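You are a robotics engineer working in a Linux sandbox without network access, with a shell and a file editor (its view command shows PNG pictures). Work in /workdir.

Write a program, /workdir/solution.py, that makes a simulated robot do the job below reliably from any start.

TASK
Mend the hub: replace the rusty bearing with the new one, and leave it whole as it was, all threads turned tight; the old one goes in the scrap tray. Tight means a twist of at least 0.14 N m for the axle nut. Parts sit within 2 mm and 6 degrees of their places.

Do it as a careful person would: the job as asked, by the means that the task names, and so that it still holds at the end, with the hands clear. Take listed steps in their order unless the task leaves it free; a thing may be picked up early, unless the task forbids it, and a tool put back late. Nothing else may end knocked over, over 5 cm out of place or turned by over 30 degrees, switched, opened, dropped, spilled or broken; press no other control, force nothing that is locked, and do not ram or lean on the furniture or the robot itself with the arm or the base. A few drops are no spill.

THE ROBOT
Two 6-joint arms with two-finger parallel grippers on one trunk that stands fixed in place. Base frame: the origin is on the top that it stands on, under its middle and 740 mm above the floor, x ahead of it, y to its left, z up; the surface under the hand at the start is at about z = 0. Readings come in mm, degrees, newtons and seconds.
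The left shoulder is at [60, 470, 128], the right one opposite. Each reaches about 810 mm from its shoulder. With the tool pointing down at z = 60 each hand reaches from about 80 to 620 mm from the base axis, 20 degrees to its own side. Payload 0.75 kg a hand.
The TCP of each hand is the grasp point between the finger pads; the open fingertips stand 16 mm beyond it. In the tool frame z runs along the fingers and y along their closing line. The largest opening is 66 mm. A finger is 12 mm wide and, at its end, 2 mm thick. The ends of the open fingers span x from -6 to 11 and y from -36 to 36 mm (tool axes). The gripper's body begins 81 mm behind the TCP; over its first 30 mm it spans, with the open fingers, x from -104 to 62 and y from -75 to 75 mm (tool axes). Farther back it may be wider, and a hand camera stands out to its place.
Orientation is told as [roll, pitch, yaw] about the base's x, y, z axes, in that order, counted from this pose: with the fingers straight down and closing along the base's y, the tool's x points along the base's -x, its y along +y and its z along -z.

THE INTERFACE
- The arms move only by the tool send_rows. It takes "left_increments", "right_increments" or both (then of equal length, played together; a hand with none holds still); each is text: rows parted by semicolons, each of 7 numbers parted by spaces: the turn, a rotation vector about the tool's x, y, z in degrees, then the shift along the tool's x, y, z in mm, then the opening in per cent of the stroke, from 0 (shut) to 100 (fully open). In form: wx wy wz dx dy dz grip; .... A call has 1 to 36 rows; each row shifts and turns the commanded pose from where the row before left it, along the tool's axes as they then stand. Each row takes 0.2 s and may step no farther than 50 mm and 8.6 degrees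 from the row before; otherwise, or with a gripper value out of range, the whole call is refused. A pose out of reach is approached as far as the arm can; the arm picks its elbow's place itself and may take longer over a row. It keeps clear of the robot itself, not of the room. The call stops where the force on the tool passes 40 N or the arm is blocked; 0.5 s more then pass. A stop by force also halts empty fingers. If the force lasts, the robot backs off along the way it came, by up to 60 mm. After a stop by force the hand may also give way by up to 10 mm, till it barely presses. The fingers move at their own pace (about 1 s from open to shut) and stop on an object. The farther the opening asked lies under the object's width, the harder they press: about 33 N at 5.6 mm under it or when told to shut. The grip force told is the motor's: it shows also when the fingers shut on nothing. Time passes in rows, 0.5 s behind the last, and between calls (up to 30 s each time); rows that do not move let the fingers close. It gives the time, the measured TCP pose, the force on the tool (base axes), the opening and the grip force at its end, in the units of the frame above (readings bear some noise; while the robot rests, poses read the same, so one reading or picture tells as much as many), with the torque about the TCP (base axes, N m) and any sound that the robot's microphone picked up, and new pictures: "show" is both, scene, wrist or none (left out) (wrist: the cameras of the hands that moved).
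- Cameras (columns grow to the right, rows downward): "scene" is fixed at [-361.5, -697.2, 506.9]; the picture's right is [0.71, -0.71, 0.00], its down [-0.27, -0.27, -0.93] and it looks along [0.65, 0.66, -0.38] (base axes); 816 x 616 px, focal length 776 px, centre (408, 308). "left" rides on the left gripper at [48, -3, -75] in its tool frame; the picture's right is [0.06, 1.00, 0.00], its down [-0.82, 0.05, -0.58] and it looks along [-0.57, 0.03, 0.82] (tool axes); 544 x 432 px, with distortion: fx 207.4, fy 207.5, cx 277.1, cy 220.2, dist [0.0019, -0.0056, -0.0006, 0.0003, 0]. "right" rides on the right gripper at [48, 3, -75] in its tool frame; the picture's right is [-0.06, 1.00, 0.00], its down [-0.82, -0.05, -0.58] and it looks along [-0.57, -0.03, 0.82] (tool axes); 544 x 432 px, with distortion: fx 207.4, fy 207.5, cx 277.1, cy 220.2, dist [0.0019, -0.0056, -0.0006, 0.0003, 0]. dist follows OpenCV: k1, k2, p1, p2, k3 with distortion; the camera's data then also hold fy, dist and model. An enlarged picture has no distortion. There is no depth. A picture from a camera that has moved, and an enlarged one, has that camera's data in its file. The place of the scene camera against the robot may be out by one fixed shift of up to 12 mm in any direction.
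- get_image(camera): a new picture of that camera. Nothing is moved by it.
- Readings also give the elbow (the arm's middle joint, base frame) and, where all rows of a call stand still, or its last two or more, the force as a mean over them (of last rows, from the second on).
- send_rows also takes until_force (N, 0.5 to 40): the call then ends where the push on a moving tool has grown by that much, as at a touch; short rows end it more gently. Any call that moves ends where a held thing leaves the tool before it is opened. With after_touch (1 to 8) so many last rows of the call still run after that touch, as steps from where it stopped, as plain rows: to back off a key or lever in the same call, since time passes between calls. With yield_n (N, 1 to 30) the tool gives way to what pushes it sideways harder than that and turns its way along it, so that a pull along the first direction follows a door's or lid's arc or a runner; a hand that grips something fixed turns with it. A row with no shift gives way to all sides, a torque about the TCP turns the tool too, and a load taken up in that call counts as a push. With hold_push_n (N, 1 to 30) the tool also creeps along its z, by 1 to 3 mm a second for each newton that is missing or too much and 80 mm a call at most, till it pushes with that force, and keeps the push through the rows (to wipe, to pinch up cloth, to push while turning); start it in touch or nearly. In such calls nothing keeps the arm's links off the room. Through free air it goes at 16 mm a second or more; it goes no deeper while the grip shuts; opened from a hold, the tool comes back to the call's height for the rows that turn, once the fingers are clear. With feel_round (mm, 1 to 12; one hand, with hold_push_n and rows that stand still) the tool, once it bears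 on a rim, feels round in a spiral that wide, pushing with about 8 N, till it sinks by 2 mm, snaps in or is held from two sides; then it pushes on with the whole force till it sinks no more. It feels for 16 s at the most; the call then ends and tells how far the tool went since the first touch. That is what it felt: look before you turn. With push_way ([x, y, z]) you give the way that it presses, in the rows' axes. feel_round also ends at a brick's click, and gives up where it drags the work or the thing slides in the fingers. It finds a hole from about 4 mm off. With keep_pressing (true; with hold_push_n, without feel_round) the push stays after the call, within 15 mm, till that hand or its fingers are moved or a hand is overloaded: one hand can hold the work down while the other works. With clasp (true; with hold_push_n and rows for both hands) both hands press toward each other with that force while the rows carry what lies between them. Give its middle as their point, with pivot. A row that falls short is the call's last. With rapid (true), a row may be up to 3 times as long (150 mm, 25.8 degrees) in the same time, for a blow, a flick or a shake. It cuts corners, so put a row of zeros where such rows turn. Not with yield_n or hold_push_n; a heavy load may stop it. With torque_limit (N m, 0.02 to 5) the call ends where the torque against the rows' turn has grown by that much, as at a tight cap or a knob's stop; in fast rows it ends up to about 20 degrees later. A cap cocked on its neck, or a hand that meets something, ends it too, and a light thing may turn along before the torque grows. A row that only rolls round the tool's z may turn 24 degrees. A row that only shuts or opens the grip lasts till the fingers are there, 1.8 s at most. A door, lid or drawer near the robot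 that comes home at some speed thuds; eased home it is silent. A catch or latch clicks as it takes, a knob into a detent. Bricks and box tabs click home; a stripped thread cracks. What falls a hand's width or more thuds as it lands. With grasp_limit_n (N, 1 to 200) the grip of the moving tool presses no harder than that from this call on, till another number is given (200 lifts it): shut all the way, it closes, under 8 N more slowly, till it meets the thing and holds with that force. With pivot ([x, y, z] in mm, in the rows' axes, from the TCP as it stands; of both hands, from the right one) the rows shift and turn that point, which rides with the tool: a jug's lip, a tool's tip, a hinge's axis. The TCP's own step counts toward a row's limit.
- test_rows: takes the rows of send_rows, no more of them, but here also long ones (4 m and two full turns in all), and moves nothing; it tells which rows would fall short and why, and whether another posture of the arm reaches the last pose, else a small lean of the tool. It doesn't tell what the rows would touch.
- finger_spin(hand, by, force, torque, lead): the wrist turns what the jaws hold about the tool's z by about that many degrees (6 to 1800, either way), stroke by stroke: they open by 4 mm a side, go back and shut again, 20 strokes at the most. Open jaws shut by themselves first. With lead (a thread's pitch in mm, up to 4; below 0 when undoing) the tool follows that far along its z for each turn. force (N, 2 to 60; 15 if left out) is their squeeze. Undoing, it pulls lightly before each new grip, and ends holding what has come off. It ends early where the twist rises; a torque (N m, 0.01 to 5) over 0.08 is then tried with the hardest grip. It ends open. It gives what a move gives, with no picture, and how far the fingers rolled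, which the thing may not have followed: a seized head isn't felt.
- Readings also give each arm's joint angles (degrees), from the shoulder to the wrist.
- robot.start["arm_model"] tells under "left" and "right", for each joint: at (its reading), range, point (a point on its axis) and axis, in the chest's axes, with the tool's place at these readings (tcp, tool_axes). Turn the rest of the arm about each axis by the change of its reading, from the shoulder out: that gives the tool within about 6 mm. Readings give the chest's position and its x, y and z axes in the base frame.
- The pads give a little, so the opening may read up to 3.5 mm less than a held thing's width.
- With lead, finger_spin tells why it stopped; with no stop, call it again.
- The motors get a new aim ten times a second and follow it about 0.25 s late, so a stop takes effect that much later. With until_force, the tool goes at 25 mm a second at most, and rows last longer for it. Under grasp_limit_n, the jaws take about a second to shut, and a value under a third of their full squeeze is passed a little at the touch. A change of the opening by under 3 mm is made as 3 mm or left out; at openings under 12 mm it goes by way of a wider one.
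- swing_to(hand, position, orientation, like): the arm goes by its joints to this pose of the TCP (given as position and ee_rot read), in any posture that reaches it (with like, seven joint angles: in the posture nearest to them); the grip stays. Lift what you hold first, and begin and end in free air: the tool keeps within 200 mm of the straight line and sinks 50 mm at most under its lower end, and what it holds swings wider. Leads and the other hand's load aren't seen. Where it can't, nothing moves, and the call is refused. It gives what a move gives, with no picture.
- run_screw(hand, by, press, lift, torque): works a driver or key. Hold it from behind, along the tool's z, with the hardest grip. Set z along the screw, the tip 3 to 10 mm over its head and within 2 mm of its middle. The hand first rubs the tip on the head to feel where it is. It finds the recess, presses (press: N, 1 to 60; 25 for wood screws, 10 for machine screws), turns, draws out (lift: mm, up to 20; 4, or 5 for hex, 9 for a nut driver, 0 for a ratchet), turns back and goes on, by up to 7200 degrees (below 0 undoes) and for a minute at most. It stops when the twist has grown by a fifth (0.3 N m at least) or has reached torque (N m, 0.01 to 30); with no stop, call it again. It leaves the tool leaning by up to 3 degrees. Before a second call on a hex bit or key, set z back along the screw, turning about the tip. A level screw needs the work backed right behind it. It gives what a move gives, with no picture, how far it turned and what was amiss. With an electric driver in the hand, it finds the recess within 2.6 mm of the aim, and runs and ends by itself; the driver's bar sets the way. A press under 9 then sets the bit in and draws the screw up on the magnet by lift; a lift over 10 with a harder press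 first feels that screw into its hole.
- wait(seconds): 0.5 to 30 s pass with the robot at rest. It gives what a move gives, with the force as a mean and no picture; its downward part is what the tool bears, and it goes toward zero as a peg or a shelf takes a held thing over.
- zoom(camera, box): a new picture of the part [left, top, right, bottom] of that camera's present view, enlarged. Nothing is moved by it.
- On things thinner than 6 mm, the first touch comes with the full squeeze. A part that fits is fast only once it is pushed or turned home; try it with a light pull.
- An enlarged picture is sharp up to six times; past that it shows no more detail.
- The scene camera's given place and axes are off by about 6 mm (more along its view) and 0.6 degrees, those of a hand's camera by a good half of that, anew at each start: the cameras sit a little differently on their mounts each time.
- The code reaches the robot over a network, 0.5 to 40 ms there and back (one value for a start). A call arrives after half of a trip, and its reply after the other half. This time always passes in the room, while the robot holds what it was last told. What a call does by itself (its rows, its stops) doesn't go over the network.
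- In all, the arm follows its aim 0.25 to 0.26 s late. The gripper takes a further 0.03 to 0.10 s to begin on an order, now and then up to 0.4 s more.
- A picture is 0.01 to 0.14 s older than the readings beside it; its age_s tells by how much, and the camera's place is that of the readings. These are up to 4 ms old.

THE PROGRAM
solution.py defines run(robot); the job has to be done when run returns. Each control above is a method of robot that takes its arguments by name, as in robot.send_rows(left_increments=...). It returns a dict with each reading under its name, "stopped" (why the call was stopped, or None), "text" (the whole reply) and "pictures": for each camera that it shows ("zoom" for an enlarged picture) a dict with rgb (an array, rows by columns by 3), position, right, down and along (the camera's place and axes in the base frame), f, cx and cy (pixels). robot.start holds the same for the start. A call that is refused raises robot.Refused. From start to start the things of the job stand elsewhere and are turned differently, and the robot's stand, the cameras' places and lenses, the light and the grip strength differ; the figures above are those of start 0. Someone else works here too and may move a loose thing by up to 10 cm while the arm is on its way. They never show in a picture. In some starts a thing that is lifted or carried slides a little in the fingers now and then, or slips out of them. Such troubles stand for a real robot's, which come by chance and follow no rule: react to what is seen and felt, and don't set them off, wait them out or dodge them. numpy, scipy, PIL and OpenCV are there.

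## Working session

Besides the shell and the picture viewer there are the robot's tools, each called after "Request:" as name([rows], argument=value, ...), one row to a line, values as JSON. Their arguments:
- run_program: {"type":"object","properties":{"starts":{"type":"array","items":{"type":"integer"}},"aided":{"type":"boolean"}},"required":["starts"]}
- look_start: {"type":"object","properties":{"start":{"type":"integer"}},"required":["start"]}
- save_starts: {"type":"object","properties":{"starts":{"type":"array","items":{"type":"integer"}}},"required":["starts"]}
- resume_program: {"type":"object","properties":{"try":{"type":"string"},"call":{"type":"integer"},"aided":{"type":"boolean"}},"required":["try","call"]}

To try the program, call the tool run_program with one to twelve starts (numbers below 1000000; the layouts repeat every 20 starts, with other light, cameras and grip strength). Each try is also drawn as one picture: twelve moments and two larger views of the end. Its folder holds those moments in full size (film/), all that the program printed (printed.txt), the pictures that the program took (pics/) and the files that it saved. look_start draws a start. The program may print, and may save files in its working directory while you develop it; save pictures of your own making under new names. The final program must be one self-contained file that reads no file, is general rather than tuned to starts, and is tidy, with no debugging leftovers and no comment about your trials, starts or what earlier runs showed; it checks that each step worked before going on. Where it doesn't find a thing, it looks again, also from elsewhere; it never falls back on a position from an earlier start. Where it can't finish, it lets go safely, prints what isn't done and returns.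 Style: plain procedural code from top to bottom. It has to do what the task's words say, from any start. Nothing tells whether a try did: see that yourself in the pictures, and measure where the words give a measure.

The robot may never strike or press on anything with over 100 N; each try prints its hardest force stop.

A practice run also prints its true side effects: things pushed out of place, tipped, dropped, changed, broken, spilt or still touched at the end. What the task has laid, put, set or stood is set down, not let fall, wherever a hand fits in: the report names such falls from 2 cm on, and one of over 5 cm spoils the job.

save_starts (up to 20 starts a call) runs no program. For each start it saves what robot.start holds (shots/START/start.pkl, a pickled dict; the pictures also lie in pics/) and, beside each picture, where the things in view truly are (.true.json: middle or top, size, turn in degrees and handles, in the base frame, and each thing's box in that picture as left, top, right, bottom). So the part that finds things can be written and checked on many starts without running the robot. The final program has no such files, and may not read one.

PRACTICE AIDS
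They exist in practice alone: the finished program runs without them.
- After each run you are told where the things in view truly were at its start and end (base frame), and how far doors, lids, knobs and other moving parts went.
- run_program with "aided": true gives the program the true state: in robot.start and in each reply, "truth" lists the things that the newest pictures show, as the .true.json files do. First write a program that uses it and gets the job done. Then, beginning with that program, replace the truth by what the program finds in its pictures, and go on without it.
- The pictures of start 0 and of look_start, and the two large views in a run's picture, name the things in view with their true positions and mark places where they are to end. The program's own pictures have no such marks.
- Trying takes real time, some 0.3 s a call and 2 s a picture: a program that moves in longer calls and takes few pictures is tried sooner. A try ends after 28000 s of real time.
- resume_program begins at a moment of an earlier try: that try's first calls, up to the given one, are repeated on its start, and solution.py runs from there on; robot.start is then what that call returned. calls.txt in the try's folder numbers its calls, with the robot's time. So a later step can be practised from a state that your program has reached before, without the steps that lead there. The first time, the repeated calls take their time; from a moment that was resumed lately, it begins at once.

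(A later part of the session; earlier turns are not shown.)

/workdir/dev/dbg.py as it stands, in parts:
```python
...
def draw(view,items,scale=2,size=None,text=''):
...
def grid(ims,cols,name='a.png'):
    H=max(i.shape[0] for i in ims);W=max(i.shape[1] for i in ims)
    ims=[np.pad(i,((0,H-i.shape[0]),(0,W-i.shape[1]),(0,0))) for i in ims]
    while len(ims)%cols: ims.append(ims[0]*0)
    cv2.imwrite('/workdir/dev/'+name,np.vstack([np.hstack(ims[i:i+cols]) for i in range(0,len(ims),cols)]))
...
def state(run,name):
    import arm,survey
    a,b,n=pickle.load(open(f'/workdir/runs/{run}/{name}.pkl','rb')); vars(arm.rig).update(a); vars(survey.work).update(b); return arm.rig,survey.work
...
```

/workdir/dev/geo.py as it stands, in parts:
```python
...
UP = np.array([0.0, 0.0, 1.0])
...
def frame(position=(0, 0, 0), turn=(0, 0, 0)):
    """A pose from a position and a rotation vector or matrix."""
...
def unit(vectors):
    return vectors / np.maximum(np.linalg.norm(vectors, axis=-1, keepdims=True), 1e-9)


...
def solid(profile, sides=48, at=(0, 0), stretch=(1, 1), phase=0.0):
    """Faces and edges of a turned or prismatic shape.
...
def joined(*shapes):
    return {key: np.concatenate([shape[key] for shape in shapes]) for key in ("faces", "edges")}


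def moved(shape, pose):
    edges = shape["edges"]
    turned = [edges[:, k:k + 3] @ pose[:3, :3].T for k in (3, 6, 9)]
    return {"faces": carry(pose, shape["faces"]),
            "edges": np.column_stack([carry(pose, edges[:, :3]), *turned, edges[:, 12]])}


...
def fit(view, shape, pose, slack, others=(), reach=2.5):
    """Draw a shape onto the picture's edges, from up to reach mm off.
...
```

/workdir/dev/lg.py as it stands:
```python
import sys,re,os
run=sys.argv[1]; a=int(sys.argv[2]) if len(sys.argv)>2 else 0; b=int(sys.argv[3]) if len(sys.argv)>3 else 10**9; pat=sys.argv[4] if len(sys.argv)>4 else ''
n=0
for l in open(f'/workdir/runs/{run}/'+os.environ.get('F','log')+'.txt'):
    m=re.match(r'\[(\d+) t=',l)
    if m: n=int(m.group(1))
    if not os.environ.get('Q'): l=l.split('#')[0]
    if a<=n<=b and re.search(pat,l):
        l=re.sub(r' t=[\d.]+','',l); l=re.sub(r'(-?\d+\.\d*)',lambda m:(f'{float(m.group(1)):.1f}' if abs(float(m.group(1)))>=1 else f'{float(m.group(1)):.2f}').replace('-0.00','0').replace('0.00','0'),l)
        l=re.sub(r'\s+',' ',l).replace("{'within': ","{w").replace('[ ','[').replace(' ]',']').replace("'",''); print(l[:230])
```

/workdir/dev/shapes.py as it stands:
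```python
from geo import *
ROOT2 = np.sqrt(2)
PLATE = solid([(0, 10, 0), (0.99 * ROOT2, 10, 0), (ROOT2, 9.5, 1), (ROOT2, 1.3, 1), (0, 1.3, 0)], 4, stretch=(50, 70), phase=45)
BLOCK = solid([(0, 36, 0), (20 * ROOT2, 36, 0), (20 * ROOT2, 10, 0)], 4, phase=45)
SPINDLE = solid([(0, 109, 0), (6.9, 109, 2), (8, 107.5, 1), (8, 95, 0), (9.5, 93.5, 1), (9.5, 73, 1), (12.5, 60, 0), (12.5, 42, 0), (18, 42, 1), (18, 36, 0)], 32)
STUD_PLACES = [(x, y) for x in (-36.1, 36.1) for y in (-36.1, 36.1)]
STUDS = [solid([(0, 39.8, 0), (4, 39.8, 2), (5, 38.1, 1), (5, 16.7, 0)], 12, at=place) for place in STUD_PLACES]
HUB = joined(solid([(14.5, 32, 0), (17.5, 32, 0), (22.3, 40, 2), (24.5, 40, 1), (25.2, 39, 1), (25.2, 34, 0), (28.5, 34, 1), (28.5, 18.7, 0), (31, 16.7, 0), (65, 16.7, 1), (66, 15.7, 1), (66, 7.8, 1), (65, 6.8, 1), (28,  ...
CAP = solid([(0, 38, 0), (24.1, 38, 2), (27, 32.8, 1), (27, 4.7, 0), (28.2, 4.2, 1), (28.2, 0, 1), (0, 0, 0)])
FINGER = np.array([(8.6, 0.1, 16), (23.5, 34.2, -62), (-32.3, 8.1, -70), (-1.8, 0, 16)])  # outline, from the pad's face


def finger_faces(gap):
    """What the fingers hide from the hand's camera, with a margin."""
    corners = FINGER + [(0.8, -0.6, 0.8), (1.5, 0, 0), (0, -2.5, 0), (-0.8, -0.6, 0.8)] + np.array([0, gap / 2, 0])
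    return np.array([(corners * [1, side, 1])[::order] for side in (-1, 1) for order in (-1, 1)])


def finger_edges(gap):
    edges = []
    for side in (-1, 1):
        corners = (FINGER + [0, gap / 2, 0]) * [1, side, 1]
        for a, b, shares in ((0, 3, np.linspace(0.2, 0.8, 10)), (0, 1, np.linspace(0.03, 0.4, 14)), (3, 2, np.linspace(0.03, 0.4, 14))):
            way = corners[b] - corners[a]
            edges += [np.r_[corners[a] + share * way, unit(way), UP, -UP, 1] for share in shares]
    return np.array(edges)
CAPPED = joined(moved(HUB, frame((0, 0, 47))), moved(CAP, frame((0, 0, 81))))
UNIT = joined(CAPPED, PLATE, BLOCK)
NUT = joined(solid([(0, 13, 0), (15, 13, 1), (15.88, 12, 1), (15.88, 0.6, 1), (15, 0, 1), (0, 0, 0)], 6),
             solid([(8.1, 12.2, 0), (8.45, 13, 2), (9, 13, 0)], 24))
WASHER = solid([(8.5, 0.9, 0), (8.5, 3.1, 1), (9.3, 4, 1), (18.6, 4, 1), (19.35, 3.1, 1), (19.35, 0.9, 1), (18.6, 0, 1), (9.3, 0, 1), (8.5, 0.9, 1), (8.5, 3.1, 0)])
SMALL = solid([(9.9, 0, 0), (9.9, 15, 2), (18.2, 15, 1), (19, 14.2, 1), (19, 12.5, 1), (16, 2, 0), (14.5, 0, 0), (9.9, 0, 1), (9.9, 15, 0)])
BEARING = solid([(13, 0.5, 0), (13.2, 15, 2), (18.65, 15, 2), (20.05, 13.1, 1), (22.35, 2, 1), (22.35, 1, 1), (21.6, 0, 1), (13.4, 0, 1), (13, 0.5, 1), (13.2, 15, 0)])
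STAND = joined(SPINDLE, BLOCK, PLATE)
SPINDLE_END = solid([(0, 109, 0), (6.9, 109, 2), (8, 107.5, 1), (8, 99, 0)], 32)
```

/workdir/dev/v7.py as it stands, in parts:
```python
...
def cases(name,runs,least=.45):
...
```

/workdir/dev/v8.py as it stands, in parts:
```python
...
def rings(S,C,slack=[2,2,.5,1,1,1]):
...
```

```bash
cd /workdir/dev; cat ../runs/023_start109/printed.txt | head -30; cat ../runs/023_start112/printed.txt | head; python lg.py 023_start101 0 9999 | wc; python lg.py 023_start101 40 150 | grep -v view | cut -c1-190
```

```text
new bearing: it does not go down to its seat; looking again
hub: it does not go down to its seat; looking again
hub: something is in the way of the fingers; looking again
hub: something is in the way of the fingers; looking again
hub: something is in the way of the fingers; looking again
dust cap: it does not go down to its seat; looking again
done
axle nut: the arm did not get through (it fell short); looking again
axle nut: it does not stand where it was put; looking again
axle nut: it does not stand where it was put; looking again
axle nut: it does not stand where it was put; looking again
axle nut: it does not stand where it was put; looking again
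axle nut: it does not stand where it was put; looking again
axle nut: it does not stand where it was put; looking again
axle nut: it does not stand where it was put; looking again
RuntimeError: it would not go as it should
    512    8744   46686
[40] move ([117.1 -91.1 147.4 0 0 -103.8]) {w1.5} -> 2 | tool [116.1 -91.4 147.1 0.18 0.17 -103.8] gap 66.0 F [0.20, 5.3, -2.1] 
[47] creep ([117.1 -91.1 108.4 0 0 -103.8]) {stride: 6, give: 5, free: 3} -> True | tool [116.6 -91.4 108.7 -0.02 0.10 -104.0] gap 66.0 F [0.20, 0.40, 2.8] 
[48] locate (dust cap, {}, ([116.9 -92.1 81.4 -0.09 0.20 1.2]), 3, (3, 3, 0.40, 0.80, 0.80, 3), [7]) -> ([116.2 -91.3 81.4 0.24 0.20 1.4], 0.94) 
[48] measure (dust cap, 3) -> True 
[55] move ([116.5 -90.3 104.4 0 0 -103.6]) {w0.50} -> 6 | tool [116.5 -89.9 103.7 0.04 0.04 -103.6] gap 66.0 F [0, 0.20, -1.5] 
[56] set_grip (0) -> None | tool [116.6 -89.8 103.8 0.13 0.02 -103.6] gap 54.5 F [0.40, 0.50, -0.10] 
[57] TEXT [heard: pop] 
[71] creep ([116.6 -89.8 139.4 0.13 0.02 -103.6]) {give: 12, free: 2.5, twist: 0} -> True | tool [116.8 -91.0 139.4 0.11 0.03 -103.4] gap 54.5 F [-0.20, -0.50, -6.2] 
[72] haul (dust cap, [75.1 -228.5 22.4 -0.07 -0.20 -93.6]) -> None | tool [76.0 -226.5 79.9 -0.12 -0.55 -94.0] gap 54.5 F [1.3, 6.1, 0.70] 
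[73] locate (dust cap, {}, ([1.5 0.02 22.4 0.21 0.06 -105.0]), 3, (2, 1, 1.5, 2, 3, 3), (), (0, 2)) -> ([1.4 0 22.3 0.16 0 -105.3], 0.89) 
[73] measure_held (dust cap) -> None 
[75] move ([75.1 -228.7 31.3 -0.01 -0.16 -93.6]) {w2} -> 1 | tool [75.1 -229.6 29.9 -0.12 -0.06 -93.8] gap 54.5 F [-0.30, 6.8, -2.2] 
[81] creep ([75.1 -228.7 10.3 -0.01 -0.16 -93.6]) {stride: 2, give: 2.5} -> False | tool [76.3 -229.4 21.5 -0.25 -0.09 -93.4] gap 54.5 F [-0.90, -5.0, 20.2] 
[83] set_grip (66) -> None | tool [77.6 -229.9 21.7 -0.64 0.02 -93.3] gap 66.0 F [0.60, 0.30, -2.3] 
[84] move ([77.6 -229.9 74.7 0 0 -93.3]) {w4} -> 0 | tool [77.1 -230.1 75.5 -0.06 -0.25 -93.1] gap 66.0 F [-1.8, -0.10, -6.1] 
[85] locate (dust cap, {}, ([76.5 -231.0 -0.99 0 0 11.7]), 10, (3, 3, 0.40, 0.80, 0.80, 3), (.)) -> ([77.3 -231.9 -0.32 0.03 0.14 11.7], 0.90) 
[85] measure (dust cap, 10) -> True 
[85] take_off (dust cap) -> None 
[85] KEPT s1 
[86] move ([77.1 -230.1 155.0 -0.06 -0.25 -93.1]) {w6} -> 0 | tool [77.5 -230.1 154.2 -0.07 -0.43 -93.2] gap 66.0 F [0.30, 0, -5.5] 
[87] move ([168.0 -227.0 190.0 0 0 -114.0], 6) -> 0 | tool [165.4 -227.1 188.6 0.29 -0.04 -113.8] gap 66.0 F [-3.7, -6.6, -3.9] 
[88] checked_spot (axle nut) -> [168.0 -227.0 0] 
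[88] choose_grip (axle nut) -> (61.3, 66) 
[89] move ([117.0 -92.2 151.0 0 0 -118.7], 2.0) -> 0 | tool [118.0 -94.0 151.1 0.30 0.60 -118.8] gap 66.0 F [-0.30, -8.4, -1.8] 
[90] locate (axle nut, {}, ([117.0 -92.2 98.0 0 0 1.3]), 8, (3, 3, 0.40, 0.80, 0.80, 3), (., ., ., ., ., .)) -> ([117.2 -91.3 98.6 0.12 0.03 1.4], 1.0) 
[90] measure (axle nut, 8) -> True 
[91] move ([117.2 -91.3 139.6 0 0 -118.6]) {w1.5} -> 0 | tool [117.5 -89.8 139.8 0.07 0.03 -118.7] gap 66.0 F [1.8, 1.6, 3.7] 
[95] creep ([117.2 -91.3 120.8 0 0 -118.6]) {stride: 6, give: 5, free: 3} -> True | tool [117.4 -90.8 121.0 0.02 -0.10 -118.7] gap 66.0 F [1.2, 0.70, 4.1] 
[96] locate (axle nut, {}, ([117.2 -91.3 98.6 0.12 0.03 1.4]), 3, (3, 3, 0.40, 0.80, 0.80, 3), (., ., ., ., ., .)) -> ([116.8 -90.9 99.2 0.36 0.04 1.5], 1.0) 
[96] measure (axle nut, 3) -> True 
[101] move ([116.9 -90.9 117.4 0 0 -118.5]) {w0.50} -> 4 | tool [117.1 -90.2 117.1 -0.08 -0.05 -118.7] gap 66.0 F [-0.20, 1.1, -0.70] 
[102] set_grip (0) -> None | tool [117.2 -90.4 117.2 -0.04 0.04 -118.7] gap 26.0 F [-0.60, -1.7, -0.60] 
[104] set_grip (42) -> None | tool [117.0 -90.4 117.3 0.10 0.08 -118.7] gap 41.9 F [-1.0, -4.8, -2.8] 
[105] roll (120.0) {pace: 24} -> None | tool [117.3 -89.7 117.4 -0.03 -0.09 122.4] gap 41.9 F [0.50, 1.6, -0.60] 
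[110] move ([117.0 -91.3 117.4 0 0 122.4]) {w0.70} -> 4 | tool [116.8 -91.9 117.4 0.13 0.38 122.4] gap 41.9 F [-1.2, -3.9, -1.3] 
[111] set_grip (0) -> None | tool [116.6 -91.9 117.5 0.19 0.29 122.4] gap 26.0 F [-1.7, -3.4, 0.60] 
[112] roll (-298.0, -1.2) -> None | tool [116.1 -92.1 118.7 0.11 0.34 59.9] gap 26.0 F [-1.7, -3.5, -3.7] 
[114] set_grip (42) -> None | tool [116.1 -92.3 118.8 0.15 0.40 60.2] gap 42.1 F [-0.60, -5.0, -2.4] 
[115] roll (300.0) {pace: 24} -> None | tool [116.0 -91.9 119.2 0.17 0.38 120.7] gap 42.1 F [-0.90, -2.5, -0.60] 
[116] move ([117.0 -91.3 118.7 0 0 120.7]) {w0.70} -> 0 | tool [116.7 -90.6 118.8 -0.01 -0.08 120.6] gap 42.1 F [-0.20, 1.4, -1.5] 
[117] set_grip (0) -> None | tool [115.9 -90.7 118.9 0.16 0.03 120.6] gap 26.0 F [-1.0, 1.8, 1.5] 
[118] roll (-299.9, -1.2) -> None | tool [116.8 -90.8 120.1 0.06 0.02 59.9] gap 26.0 F [-1.8, -4.2, -0.30] 
[120] set_grip (42) -> None | tool [116.7 -91.0 120.2 0.10 0.10 60.0] gap 42.1 F [-0.70, -4.7, -2.1] 
[121] roll (300.0) {pace: 24} -> None | tool [117.1 -91.0 121.2 0.06 0.18 120.6] gap 42.1 F [0.10, -3.5, -1.4] 
[123] move ([117.0 -91.3 119.9 0 0 120.6]) {w0.70} -> 1 | tool [117.2 -90.9 119.8 -0.01 -0.08 120.5] gap 42.1 F [-1.0, 0.70, -0.50] 
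[124] set_grip (0) -> None | tool [116.2 -90.8 119.4 0.16 0.03 120.5] gap 26.0 F [-1.3, -3.2, 0.20] 
[125] roll (-299.9, -1.2) -> None | tool [116.7 -91.2 120.7 -0.02 0.08 59.8] gap 26.0 F [-0.70, -0.70, -2.1] 
[127] set_grip (42) -> None | tool [116.5 -91.3 120.8 -0.03 0.07 59.9] gap 42.1 F [-0.60, -3.4, -2.4] 
[128] roll (300.0) {pace: 24} -> None | tool [116.3 -91.3 121.0 0.04 0.07 120.4] gap 42.1 F [-0.60, -3.1, 0.30] 
[129] move ([117.0 -91.3 121.2 0 0 120.4]) {w0.70} -> 0 | tool [117.6 -91.5 121.1 0.12 0.12 120.2] gap 42.1 F [-0.60, -4.4, -2.6] 
[130] set_grip (0) -> None | tool [116.7 -92.0 121.2 0.24 0.31 120.2] gap 26.0 F [-0.50, -0.90, -0.10] 
[131] roll (-300.0, -1.2) -> None | tool [116.3 -92.2 122.1 0.08 0.26 59.7] gap 26.0 F [-1.4, -1.9, -2.7] 
[133] set_grip (42) -> None | tool [116.2 -92.2 122.2 0.08 0.25 59.9] gap 42.1 F [0.40, 1.1, -1.0] 
[134] roll (300.0) {pace: 24} -> None | tool [116.3 -92.0 122.5 0.07 0.20 120.5] gap 42.1 F [-0.60, -2.5, -1.0] 
[135] move ([117.0 -91.3 122.4 0 0 120.5]) {w0.70} -> 0 | tool [116.8 -91.4 122.8 0.05 0.08 120.3] gap 42.1 F [-1.1, -3.9, -2.0] 
[136] set_grip (0) -> None | tool [116.4 -91.5 122.9 0.13 0.13 120.3] gap 26.0 F [-0.90, -3.9, 0] 
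[137] roll (-300.1, -1.2) -> None | tool [116.5 -91.7 123.7 -0.10 0.12 59.9] gap 26.0 F [-0.70, 0.80, -1.7] 
[139] creep ([116.5 -91.7 129.7 -0.10 0.12 59.9]) {stride: 2, give: 3} -> False | tool [116.6 -91.7 123.8 -0.05 0.21 59.9] gap 26.0 F [0.80, -5.1, -19.5] 
[142] set_grip (42) -> None | tool [116.2 -92.2 124.0 0 0.29 60.0] gap 42.1 F [-0.50, -3.8, -3.4] 
[143] roll (300.0) {pace: 24} -> None | tool [116.1 -91.8 124.3 0.03 0.29 120.5] gap 42.1 F [-1.0, -6.4, -2.5] 
[144] move ([117.0 -91.3 123.7 0 0 120.5]) {w0.70} -> 0 | tool [116.7 -90.9 124.3 0.02 -0.06 120.3] gap 42.1 F [-0.80, -1.4, -1.9] 
[145] set_grip (0) -> None | tool [116.2 -91.3 124.5 0.28 0.09 120.3] gap 26.0 F [-1.1, -2.3, 0.30] 
[146] roll (-300.0, -1.2) -> None | tool [117.2 -91.3 125.3 0 0.08 59.8] gap 26.0 F [-0.70, -2.2, -4.4] 
[148] creep ([117.2 -91.3 131.3 0 0.08 59.8]) {stride: 2, give: 3} -> False | tool [117.2 -91.4 125.3 0 0.07 59.8] gap 26.0 F [-0.70, -6.7, -20.0] 
```

View /workdir/runs/023_start101/film.png

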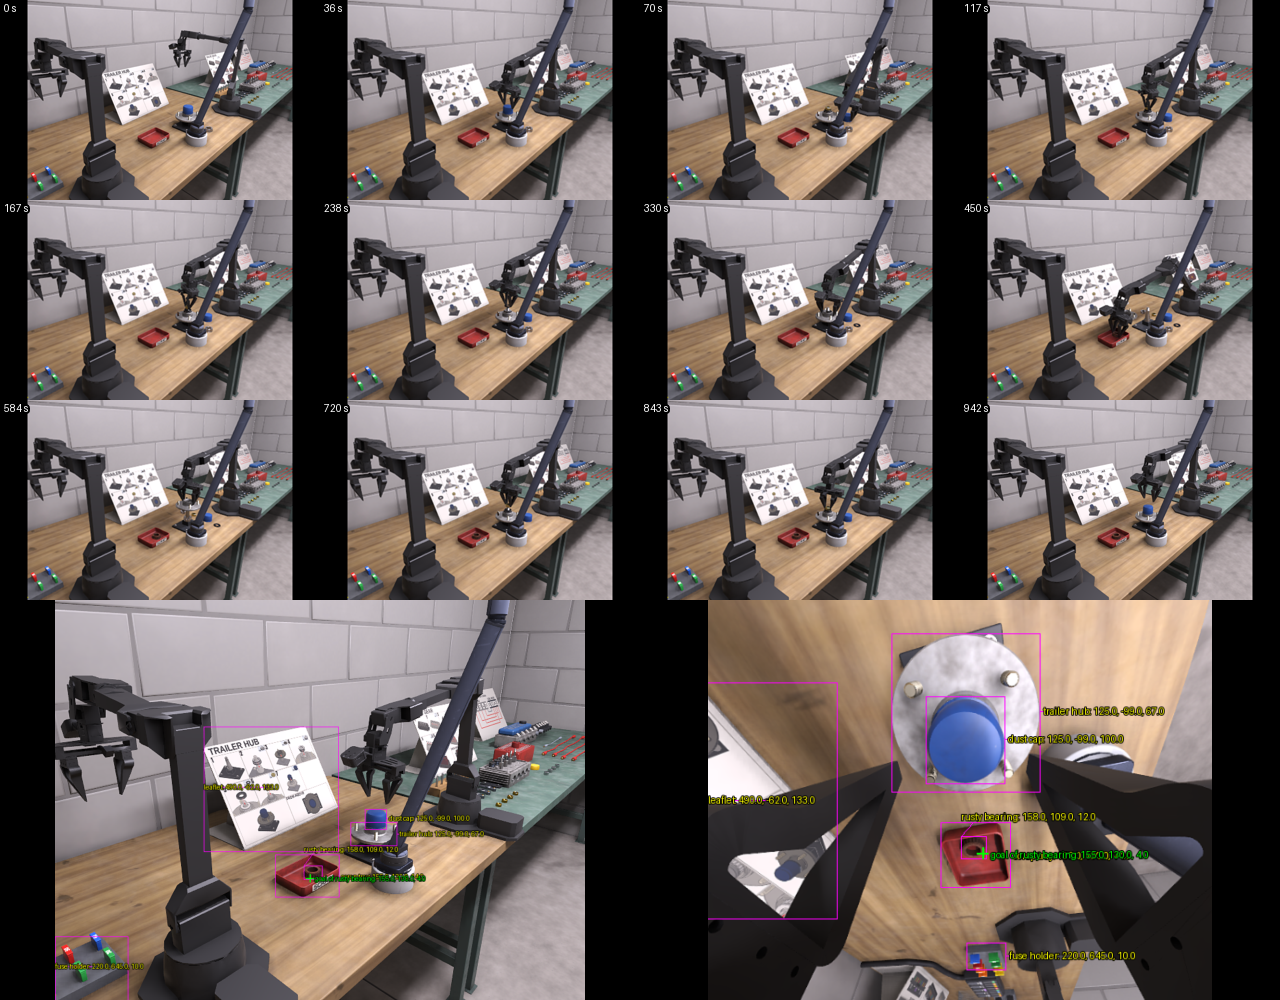

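```bash
cd /workdir/dev; python lg.py 023_start109 0 9999 'KEPT|RAISED|lower_on' | cut -c1-200; F=steps python lg.py 023_start109 545 600 | cut -c1-150
```

```text
[33] KEPT s0 
[79] KEPT s1 
[185] KEPT s2 
[226] KEPT s3 
[272] KEPT s4 
[343] KEPT s5 
[412] KEPT s6 
[464] lower_on (new bearing) -> 4.0 
[493] put_on (new bearing) RAISED it does not go down to its seat /new b 174 -99 121 t0 y-149 
[567] lower_on (new bearing) -> 0.93 
[571] KEPT s7 
[605] lower_on (hub) -> 44.0 
[616] put_on (hub) RAISED it does not go down to its seat /trail 174 -97 138 t1 y-89 
[647] put_on (hub) RAISED something is in the way of the fingers /trail 20 -156 20 t0 y-82 
[663] put_on (hub) RAISED something is in the way of the fingers /trail 20 -156 20 t0 y-82 
[679] put_on (hub) RAISED something is in the way of the fingers /trail 20 -156 20 t0 y-82 
[738] lower_on (hub) -> 0.39 
[744] KEPT s8 
[782] lower_on (outer bearing) -> -1.2 
[786] KEPT s9 
[816] lower_on (washer) -> 0.39 
[820] KEPT s10 
[849] lower_on (axle nut) -> 0.73 
[920] KEPT s11 
[963] lower_on (dust cap) -> 4.0 
[976] put_on (dust cap) RAISED it does not go down to its seat /dust 175 -99 136 t0 y-47 
[1035] lower_on (dust cap) -> 0.91 
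[1048] KEPT s12 
[545] 5 [171.7 -92.8 109.8 -1.0 0.98 -105.9] gap 43.3 F [0.90, 2.0, 0.70] Tz 0.12 /new b 176 -99 99 t2 y-155 
[546] 5 [171.1 -92.5 107.5 -0.80 1.0 -105.4] gap 43.3 F [0.90, 1.4, 2.4] Tz 0.15 /new b 175 -98 97 t1 y-155 
[547] 5 [170.9 -93.3 104.9 -0.88 1.1 -105.4] gap 43.3 F [0.30, -0.50, 0.30] Tz 0.10 /new b 175 -99 94 t2 y-155 
[548] 5 [170.8 -93.5 101.9 -0.77 1.2 -105.4] gap 43.3 F [0, -2.2, 0.10] Tz 0.13 /new b 175 -99 91 t2 y-155 
[549] 5 [171.5 -93.0 100.0 -1.0 1.1 -105.8] gap 43.3 F [-0.70, 2.9, 0.80] Tz 0.06 /new b 176 -99 89 t2 y-155 
[550] 5 [171.5 -93.7 97.5 -0.96 1.3 -106.0] gap 43.3 F [0.60, -0.20, 0.40] Tz 0.14 /new b 176 -99 87 t2 y-155 
[551] 5 [170.8 -93.4 95.3 -0.78 1.2 -105.4] gap 43.3 F [-1.3, -1.1, 0.10] Tz 0.15 /new b 175 -99 85 t2 y-155 
[552] 5 [171.2 -92.7 93.5 -0.83 1.0 -105.4] gap 43.3 F [-0.70, -0.80, 1.9] Tz 0.11 /new b 176 -99 83 t1 y-155 
[553] 5 [170.8 -93.0 90.0 -0.73 1.0 -105.8] gap 43.3 F [-0.10, 1.1, 1.4] Tz 0.14 /new b 175 -99 80 t1 y-155 
[554] 5 [171.8 -93.2 88.0 -1.0 1.2 -105.9] gap 43.3 F [-0.10, -3.2, 0.20] Tz 0.12 /new b 176 -99 77 t2 y-155 
[555] 5 [171.2 -92.7 86.2 -0.84 1.0 -105.6] gap 43.3 F [0.80, 1.6, 2.5] Tz 0.16 /new b 176 -99 75 t1 y-155 
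[556] 5 [171.1 -93.3 83.3 -0.72 1.1 -105.5] gap 43.3 F [-0.40, -1.1, 1.7] Tz 0.16 /new b 175 -99 73 t1 y-155 
[557] 5 [171.6 -93.7 81.1 -0.89 1.3 -105.8] gap 43.3 F [-0.70, -2.2, 0.80] Tz 0.12 /new b 176 -100 70 t2 y-155 
[558] 5 [171.3 -93.5 78.2 -0.93 1.2 -105.5] gap 43.3 F [1.0, 0.90, 1.8] Tz 0.09 /new b 176 -99 68 t2 y-155 
[559] 5 [170.9 -93.3 76.2 -0.93 1.2 -105.9] gap 43.3 F [0.90, 0.40, 2.3] Tz 0.09 /new b 175 -99 66 t2 y-155 
[560] 5 [170.7 -94.0 73.4 -0.78 1.4 -106.0] gap 43.3 F [-0.80, -3.8, -0.30] Tz 0.14 /new b 175 -100 63 t2 y-155 
[561] 5 [170.4 -93.5 70.7 -0.84 1.1 -105.9] gap 43.3 F [-0.70, -0.10, 1.6] Tz 0.14 /new b 175 -100 60 t2 y-155 
[562] 5 [171.0 -93.2 68.7 -0.77 1.0 -105.7] gap 43.0 F [0.50, 2.2, 1.9] Tz 0.09 /new b 175 -100 58 t2 y-153 
[563] 5 [170.8 -93.5 66.5 -0.75 1.1 -106.0] gap 43.0 F [-2.9, -2.8, 1.2] Tz 0.10 /new b 175 -100 56 t2 y-153 
[564] 5 [170.8 -93.5 64.4 -0.76 1.1 -105.9] gap 42.8 F [-0.30, -0.80, 2.0] Tz 0.11 /new b 175 -100 54 t2 y-153 
[565] 5 [170.7 -93.4 61.7 -0.76 1.1 -105.9] gap 42.8 F [-0.90, -2.4, -0.80] Tz 0.12 /new b 175 -100 51 t2 y-153 
[566] 5 [170.8 -93.2 60.2 -0.79 1.0 -105.9] gap 42.8 F [-1.1, -2.1, 3.5] Tz 0.16 /new b 175 -100 50 t1 y-153 
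[567] 5 [170.9 -92.8 59.6 -0.94 0.86 -105.8] gap 42.8 F [0.40, 0.60, 8.6] Tz 0.17 /new b 175 -100 50 t0 y-152 
[568] 1 [170.8 -93.2 59.8 -0.91 0.97 -106.1] gap 42.8 F [-1.6, -1.6, -4.5] Tz 0.05 /new b 175 -100 50 t0 y-152 
[569] 1 [171.0 -93.0 60.0 -0.93 0.87 -106.0] gap 65.9 F [0.20, 4.8, -2.4] Tz -0.04 /new b 175 -100 50 t0 y-152 
[570] 4 [170.8 -96.4 157.7 -0.18 -0.56 -106.4] gap 65.9 F [-0.60, 1.2, -5.4] Tz 0.01 /new b 175 -100 50 t0 y-152 
[572] 7 [16.7 -152.4 156.1 -0.32 -0.26 -81.4] gap 65.9 F [-0.40, 8.8, 1.0] Tz 0.07 /trail 23 -158 20 t0 y-82 
[573] 4 [19.6 -153.7 79.3 -0.53 0.51 -81.7] gap 65.9 F [-1.3, 0.20, 4.3] Tz -0.07 /trail 23 -158 20 t0 y-82 
[574] 1 [17.3 -154.2 80.7 0.04 -0.30 -81.3] gap 65.9 F [-0.90, 8.1, -2.2] Tz -0.05 /trail 23 -158 20 t0 y-82 
[576] 1 [17.1 -153.7 68.2 -0.15 -0.03 -81.3] gap 65.9 F [-1.4, -0.10, 2.6] Tz 0.05 /trail 23 -158 20 t0 y-82 
[577] 1 [18.0 -152.7 62.4 -0.07 -0.01 -81.4] gap 65.9 F [-1.5, 1.2, 4.2] Tz -0.04 /trail 23 -158 20 t0 y-82 
[578] 1 [18.4 -153.4 56.5 -0.07 -0.11 -81.5] gap 65.9 F [-0.30, 1.4, 3.6] Tz -0.02 /trail 23 -158 20 t0 y-82 
[579] 1 [18.2 -154.0 51.8 -0.10 -0.02 -81.5] gap 65.9 F [-0.90, 1.4, 3.3] Tz 0.03 /trail 23 -158 20 t0 y-82 
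[580] 1 [18.2 -153.6 46.0 -0.12 -0.02 -81.5] gap 65.9 F [0.60, 1.8, 3.1] Tz 0.06 /trail 23 -158 20 t0 y-82 
[581] 1 [18.3 -153.4 40.0 -0.14 -0.02 -81.5] gap 65.9 F [0.50, -0.30, 3.5] Tz 0.08 /trail 23 -158 20 t0 y-82 
[583] 4 [19.0 -154.1 36.6 -0.27 0.06 -81.7] gap 65.9 F [1.1, -1.1, 0.20] Tz 0.10 /trail 23 -158 20 t0 y-82 
[584] 4 [18.1 -153.3 36.5 -0.04 -0.10 -81.8] gap 65.9 F [0.30, 3.4, -0.90] Tz 0.05 /trail 23 -158 20 t0 y-82 
[585] 1 [18.0 -153.3 36.6 -0.13 -0.12 -81.7] gap 56.7 F [-0.90, 0.90, 0.40] Tz -0.11 /trail 23 -158 20 t0 y-82 
[586] 1 [18.0 -156.6 55.4 -0.16 0.90 -81.8] gap 56.7 F [0.60, 1.0, -11.2] Tz 0.03 /trail 23 -162 39 t1 y-82 
[588] 12 [169.3 -95.9 160.1 0.78 0.89 -89.2] gap 56.7 F [-3.2, -10.4, -7.8] Tz 0 /trail 174 -101 136 t1 y-89 
[590] 4 [167.0 -93.3 155.6 0.81 0.20 -89.2] gap 56.7 F [0, 3.0, -6.8] Tz -0.06 /trail 172 -99 132 t1 y-89 
[591] 4 [169.2 -93.7 154.6 0.31 0.17 -89.2] gap 56.7 F [1.0, 5.5, -6.5] Tz 0.06 /trail 174 -99 131 t1 y-89 
[592] 4 [169.7 -93.7 154.9 0.32 0.07 -89.4] gap 56.7 F [1.0, 2.6, -7.0] Tz -0.01 /trail 175 -99 131 t0 y-89 
[593] 4 [170.2 -94.7 155.6 0.10 0.36 -89.3] gap 56.7 F [0.60, 1.9, -6.9] Tz 0.08 /trail 175 -100 131 t1 y-89 
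[594] 4 [169.8 -94.0 155.5 0.22 0.17 -89.6] gap 56.7 F [1.3, 1.1, -6.6] Tz 0.06 /trail 175 -99 131 t0 y-89 
[595] 4 [170.2 -93.3 155.1 0.13 -0.03 -89.5] gap 56.7 F [0.50, 2.4, -6.1] Tz 0.03 /trail 175 -99 131 t0 y-89 
[596] 1 [169.5 -93.0 152.3 0.34 -0.32 -89.6] gap 56.7 F [0.60, 4.0, -2.4] Tz -0.09 /trail 174 -98 129 t0 y-89 
[597] 1 [169.9 -93.0 151.7 0.24 -0.33 -89.5] gap 56.7 F [-0.10, -0.40, -2.3] Tz 0.03 /trail 175 -98 128 t0 y-89 
[598] 1 [169.9 -92.5 150.8 0.14 -0.43 -89.5] gap 56.7 F [0.10, -0.10, -1.6] Tz 0.04 /trail 175 -98 127 t0 y-89 
[599] 1 [170.1 -92.5 147.8 0.14 -0.53 -89.5] gap 56.7 F [0.90, -0.90, -1.8] Tz 0.06 /trail 175 -98 124 t0 y-89 
[600] 1 [170.1 -92.4 146.0 0.14 -0.53 -89.6] gap 56.7 F [0.50, 0.40, -1.4] Tz 0.08 /trail 175 -98 122 t0 y-89 
```

```bash
cd /workdir/dev; Q=1 F=steps python lg.py 023_start109 595 608 | cut -c1-230;  Q=1 F=steps python lg.py 023_start109 956 966 | cut -c1-230; python -c "
from dbg import *
r,w=state('023_start109','s8'); print(r.limits, r.zero, r.shoulder, r.lead)"
```

```text
[595] 4 [170.2 -93.3 155.1 0.13 -0.03 -89.5] gap 56.7 F [0.50, 2.4, -6.1] Tz 0.03 /trail 175 -99 131 t0 y-89 # [-0.24 -0.58 -0.57 0.67 -0.03 -0.87] [-0.01 0.07 -0.11 -0.12 0.20 0.05] [0 1.0 0 -1.0 -1.0 0] 
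[596] 1 [169.5 -93.0 152.3 0.34 -0.32 -89.6] gap 56.7 F [0.60, 4.0, -2.4] Tz -0.09 /trail 174 -98 129 t0 y-89 # [-0.19 0.09 -0.36 0.45 0.05 -0.94] [0.04 0.12 -0.23 -0.30 0.33 -0.01] [0 1.0 1.0 0 -1.0 0] 
[597] 1 [169.9 -93.0 151.7 0.24 -0.33 -89.5] gap 56.7 F [-0.10, -0.40, -2.3] Tz 0.03 /trail 175 -98 128 t0 y-89 # [-0.18 0.20 -0.18 0.54 -0.11 -0.86] [0.04 0.19 0.04 -0.20 0.04 0.07] [0 1.0 1.0 0 -1.0 0] 
[598] 1 [169.9 -92.5 150.8 0.14 -0.43 -89.5] gap 56.7 F [0.10, -0.10, -1.6] Tz 0.04 /trail 175 -98 127 t0 y-89 # [-0.24 0.26 0.04 0.61 -0.26 -0.93] [-0.01 0.25 0.26 -0.14 -0.11 0] [0 1.0 1.0 0 -1.0 0] 
[599] 1 [170.1 -92.5 147.8 0.14 -0.53 -89.5] gap 56.7 F [0.90, -0.90, -1.8] Tz 0.06 /trail 175 -98 124 t0 y-89 # [-0.19 0.31 -0.13 0.57 -0.03 -0.89] [0.04 0.29 0.08 -0.18 0.12 0.04] [0 1.0 1.0 0 -1.0 0] 
[600] 1 [170.1 -92.4 146.0 0.14 -0.53 -89.6] gap 56.7 F [0.50, 0.40, -1.4] Tz 0.08 /trail 175 -98 122 t0 y-89 # [-0.19 0.32 -0.03 0.57 -0.14 -0.90] [0.04 0.31 0.19 -0.18 0.01 0.03] [0 1.0 1.0 0 -1.0 0] 
[601] 1 [170.3 -92.3 143.1 0.14 -0.53 -89.6] gap 56.7 F [0.30, 0.60, -0.80] Tz 0.07 /trail 175 -98 119 t0 y-89 # [-0.17 0.27 -0.06 0.57 -0.06 -0.88] [0.06 0.26 0.16 -0.18 0.09 0.04] [0 1.0 1.0 0 -1.0 0] 
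[602] 1 [169.9 -92.9 141.0 0.13 -0.43 -89.6] gap 56.7 F [0.40, 0.30, -2.0] Tz 0.09 /trail 175 -98 117 t0 y-89 # [-0.22 0.36 -0.11 0.60 -0.19 -0.95] [0.01 0.35 0.11 -0.15 -0.04 -0.02] [0 1.0 1.0 0 -1.0 0] 
[603] 1 [169.9 -93.0 138.8 0.13 -0.53 -89.6] gap 56.7 F [0.70, 0.50, -2.3] Tz 0.06 /trail 175 -98 115 t0 y-89 # [-0.21 0.46 -0.19 0.57 -0.10 -0.94] [0.02 0.44 0.02 -0.18 0.05 -0.02] [0 1.0 1.0 0 -1.0 0] 
[604] 1 [170.2 -92.5 136.2 0.13 -0.53 -89.6] gap 56.7 F [-0.10, 0.60, -2.2] Tz 0.04 /trail 175 -98 112 t0 y-89 # [-0.19 0.35 -0.08 0.56 -0.10 -0.93] [0.04 0.33 0.13 -0.18 0.05 -0.01] [0 1.0 1.0 0 -1.0 0] 
[605] 1 [170.3 -92.3 134.5 0.12 -0.52 -89.6] gap 56.7 F [-0.10, 0, -1.1] Tz 0 /trail 175 -97 111 t0 y-89 # [-0.19 0.35 0.06 0.56 -0.24 -0.93] [0.04 0.34 0.28 -0.18 -0.09 -0.01] [0 1.0 1.0 0 -1.0 0] 
[606] 1 [169.8 -92.8 136.4 0.21 -0.22 -89.6] gap 56.7 F [0.60, 2.1, -11.7] Tz 0 /trail 175 -98 113 t0 y-89 # [-0.28 -1.3 -0.78 0.75 -0.23 -0.96] [-0.05 -0.11 0.06 0 -0.27 -0.04] [0 -1.0 -1.0 0 1.0 0] 
[607] 1 [169.9 -92.3 138.7 0.22 -0.22 -89.6] gap 56.7 F [1.0, 1.2, -11.9] Tz 0.01 /trail 175 -98 115 t0 y-89 # [-0.27 -1.4 -0.63 0.74 -0.36 -0.94] [-0.04 -0.20 0.18 0 -0.30 -0.02] [0 -1.0 -1.0 0 1.0 0] 
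[608] 1 [169.6 -93.0 141.0 0.22 -0.22 -89.6] gap 56.7 F [0.50, 3.1, -10.7] Tz -0.03 /trail 175 -98 117 t0 y-89 # [-0.29 -1.4 -0.75 0.74 -0.40 -0.94] [-0.06 -0.06 -0.01 -0.01 -0.24 -0.02] [0 -1.0 -1.0 0 1.0 0] 
[956] 1 [170.4 -95.0 121.7 -0.11 -0.47 -106.5] gap 54.2 F [-1.4, 0.80, 3.3] Tz -0.09 /dust 175 -99 118 t1 y-47 # [-0.04 0.54 0.19 -0.12 -0.09 0.31] [0.03 0.33 -0.12 -0.08 0.19 -0.03] [0 1.0 1.0 0 -1.0 0] 
[957] 1 [170.5 -94.3 119.2 -0.11 -0.47 -106.4] gap 54.2 F [-0.70, 0.70, 3.3] Tz -0.07 /dust 175 -99 115 t1 y-47 # [-0.05 0.41 0.34 -0.11 -0.11 0.38] [0.01 0.20 0.03 -0.07 0.16 0.05] [0 1.0 1.0 0 -1.0 0] 
[958] 1 [170.7 -94.5 116.9 -0.14 -0.57 -106.4] gap 54.2 F [-0.20, 0.30, 3.0] Tz -0.05 /dust 175 -99 113 t1 y-47 # [-0.02 0.51 0.23 -0.11 0 0.41] [0.05 0.30 -0.09 -0.07 0.28 0.07] [0 1.0 1.0 0 -1.0 0] 
[959] 1 [170.5 -94.5 114.8 -0.14 -0.56 -106.4] gap 54.2 F [-0.20, 0.50, 3.8] Tz -0.02 /dust 175 -99 111 t1 y-47 # [-0.05 0.54 0.24 -0.10 -0.05 0.36] [0.02 0.33 -0.07 -0.06 0.22 0.02] [0 1.0 1.0 0 -1.0 0] 
[960] 1 [170.6 -94.2 111.8 -0.12 -0.47 -106.4] gap 54.2 F [-0.10, 0.40, 3.0] Tz -0.03 /dust 175 -99 108 t1 y-47 # [-0.05 0.39 0.33 -0.09 -0.09 0.35] [0.01 0.18 0.02 -0.05 0.19 0.01] [0 1.0 1.0 0 -1.0 0] 
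[961] 1 [170.7 -94.1 109.9 -0.13 -0.46 -106.4] gap 54.2 F [-0.70, 0.90, 3.7] Tz -0.05 /dust 175 -99 106 t1 y-47 # [-0.06 0.41 0.40 -0.08 -0.18 0.33] [0.01 0.20 0.09 -0.04 0.09 -0.01] [0 1.0 1.0 0 -1.0 0] 
[962] 1 [170.5 -94.6 108.5 -0.13 -0.46 -106.5] gap 54.2 F [-1.0, -1.5, 6.6] Tz -0.02 /dust 175 -99 105 t1 y-47 # [-0.07 0.58 0.38 -0.07 -0.32 0.31] [0 0.37 0.07 -0.04 -0.05 -0.03] [0 1.0 1.0 0 -1.0 0] 
[963] 1 [170.5 -94.6 108.3 -0.15 -0.56 -106.5] gap 54.2 F [-0.30, -0.80, 11.4] Tz -0.02 /dust 175 -99 104 t0 y-47 # [-0.07 0.79 0.53 -0.07 -0.59 0.30] [0 0.58 0.22 -0.03 -0.32 -0.04] [0 1.0 1.0 0 -1.0 0] 
[964] 1 [170.1 -96.0 109.6 -0.05 -0.17 -106.4] gap 54.2 F [1.2, 0.90, -5.0] Tz 0 /dust 175 -100 106 t0 y-47 # [-0.07 -0.88 -0.44 -0.02 -0.01 0.34] [-0.01 -0.06 -0.15 0.01 -0.19 0] [0 -1.0 -1.0 0 1.0 0] 
[965] 1 [170.1 -95.6 112.7 -0.05 -0.17 -106.4] gap 54.2 F [-0.10, 1.2, -5.4] Tz -0.04 /dust 175 -100 109 t0 y-47 # [-0.08 -0.93 -0.33 -0.03 -0.23 0.36] [-0.01 -0.09 0.02 0.01 -0.34 0.02] [0 -1.0 -1.0 0 1.0 0] 
[966] 1 [170.6 -94.6 116.1 -0.09 -0.37 -106.4] gap 54.2 F [-0.40, 1.4, -5.3] Tz -0.02 /dust 175 -99 112 t0 y-47 # [-0.04 -0.98 -0.11 -0.04 -0.36 0.41] [0.02 -0.10 0.23 -0.01 -0.33 0.07] [0 -1.0 -1.0 0 1.0 0] 
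[[-175. -104.    2. -175. -105. -175.]
 [ 175.   70.  178.  175.  126.  175.]] [ 0.   -0.27 -0.05  1.59  0.51  2.26] [  60.1 -470.   127.9] [[-0.84 -0.61 -0.51  0.58 -0.42 -1.32]
 [-0.2   0.56  0.57  0.91 -0.08 -0.68]]
```

```bash
cd /workdir/dev; cp -r /workdir/dev /workdir/bak_023 2>/dev/null; python - <<'EOF'
import re
def sub(path, old, new, count=1):
    s=open(path).read()
    assert s.count(old)>=1, (path, old[:60])
    if count==1: assert s.count(old)==1, (path, 'many', old[:60])
    open(path,'w').write(s.replace(old,new))

open('shapes.py','w').write('''from geo import *

ROOT2 = np.sqrt(2)
PLATE = solid([(0, 10, 0), (0.99 * ROOT2, 10, 0), (ROOT2, 9.5, 1), (ROOT2, 1.3, 1), (0, 1.3, 0)],
              4, stretch=(50, 70), phase=45)
BLOCK = solid([(0, 36, 0), (20 * ROOT2, 36, 0), (20 * ROOT2, 10, 0)], 4, phase=45)
SPINDLE = solid([(0, 109, 0), (6.9, 109, 2), (8, 107.5, 1), (8, 95, 0), (9.5, 93.5, 1), (9.5, 73, 1),
                 (12.5, 60, 0), (12.5, 42, 0), (18, 42, 1), (18, 36, 0)], 32)
STUD_PLACES = [(x, y) for x in (-36.1, 36.1) for y in (-36.1, 36.1)]
STUDS = [solid([(0, 39.8, 0), (4, 39.8, 2), (5, 38.1, 1), (5, 16.7, 0)], 12, at=place) for place in STUD_PLACES]
HUB = joined(solid([(14.35, 0, 0), (14.35, 33.8, 2), (17.75, 33.8, 2), (22, 40, 0), (24.5, 40, 0), (25.2, 39, 0),
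                    (25.2, 34, 0), (28.5, 34, 0), (28.5, 18.7, 0), (31, 16.7, 0), (65, 16.7, 1), (66, 15.7, 1),
                    (66, 7.8, 1), (65, 6.8, 1), (28, 6.8, 0), (28, 0, 0), (14.35, 0, 0)]), *STUDS)
CAP = solid([(0, 38, 0), (24.1, 38, 2), (27, 32.8, 1), (27, 4.7, 0), (28.2, 4.2, 1), (28.2, 0, 1), (0, 0, 0)])
NUT = joined(solid([(0, 13, 0), (15, 13, 1), (15.88, 12, 1), (15.88, 0.6, 1), (15, 0, 1), (0, 0, 0)], 6),
             solid([(8.1, 12.2, 0), (8.45, 13, 2), (9, 13, 0)], 24))
WASHER = solid([(8.5, 0.9, 0), (8.5, 3.1, 1), (9.3, 4, 1), (18.6, 4, 1), (19.35, 3.1, 1), (19.35, 0.9, 1),
                (18.6, 0, 1), (9.3, 0, 1), (8.5, 0.9, 1), (8.5, 3.1, 0)])
SMALL = solid([(9.9, 0, 0), (9.9, 15, 2), (18.2, 15, 1), (19, 14.2, 1), (19, 12.5, 1), (16, 2, 0), (14.5, 0, 0),
               (9.9, 0, 1), (9.9, 15, 0)])
BEARING = solid([(13, 0.5, 0), (13.2, 15, 2), (18.65, 15, 2), (20.05, 13.1, 1), (22.35, 2, 1), (22.35, 1, 1),
                 (21.6, 0, 1), (13.4, 0, 1), (13, 0.5, 1), (13.2, 15, 0)])
STAND = joined(SPINDLE, BLOCK, PLATE)
CAPPED = joined(moved(HUB, frame((0, 0, 47))), moved(CAP, frame((0, 0, 81))))
UNIT = joined(CAPPED, PLATE, BLOCK)
FINGER = np.array([(8.6, 0.1, 16), (23.5, 34.2, -62), (-32.3, 8.1, -70), (-1.8, 0, 16)])  # outline, from the pad's face


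def finger_faces(gap):
    """What the fingers hide from the hand's camera, with a margin."""
    corners = FINGER + [(0.8, -0.6, 0.8), (1.5, 0, 0), (0, -2.5, 0), (-0.8, -0.6, 0.8)] + np.array([0, gap / 2, 0])
    return np.array([(corners * [1, side, 1])[::order] for side in (-1, 1) for order in (-1, 1)])


def finger_edges(gap):
    edges = []
    for side in (-1, 1):
        corners = (FINGER + [0, gap / 2, 0]) * [1, side, 1]
        for a, b, first, last, count in ((0, 3, 0.2, 0.8, 10), (0, 1, 0.03, 0.4, 14), (3, 2, 0.03, 0.4, 14)):
            way = corners[b] - corners[a]
            edges += [np.r_[corners[a] + share * way, unit(way), UP, -UP, 1] for share in np.linspace(first, last, count)]
    return np.array(edges)
''')
EOF
python - <<'EOF'
import os; os.chdir('/workdir/dev')
import sys; sys.path.insert(0,'.')
from v8 import *
C=cases('hub',R)
for c in C:
    if 40<c[1][2,3]<50: c[2]=[(SPINDLE,frame((*c[1][:2,3],0)))]
rings(HUB,C)
print([(round(float(c[1][2,3])),round(float(fit(c[0],HUB,c[1],[2,2,1,1,1,1],c[2])[1]),2)) for c in C])
grid([draw(c[0],[(HUB,c[1])]+c[2],scale=1) for c in [C[k] for k in (0,1,2,3,5,7)]],3)
EOF
```

```text
0.77 0.66 {(14.5, 33.8): (45, 0.95), (17.5, 33.8): (46, 0.9), (66.0, 15.7): (112, 0.77), 'stud': (149, 0.64), (65.0, 16.7): (21, 0.92)}
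[(47, 0.74), (48, 0.75), (97, 0.84), (-1, 0.8), (0, 0.76), (-1, 0.76), (23, 0.79), (124, 0.72), (48, 0.7), (47, 0.73), (47, 0.7), (75, 0.66), (-1, 0.76), (-1, 0.76), (-1, 0.73), (18, 0.74), (117, 0.73), (77, 0.68), (-1, 0.77), (-1, 0.78), (0, 0.84), (-1, 0.78), (20, 0.77), (124, 0.81), (47, 0.68), (47, 0.85), (46, 0.84), (78, 0.73), (-1, 0.79)]
```

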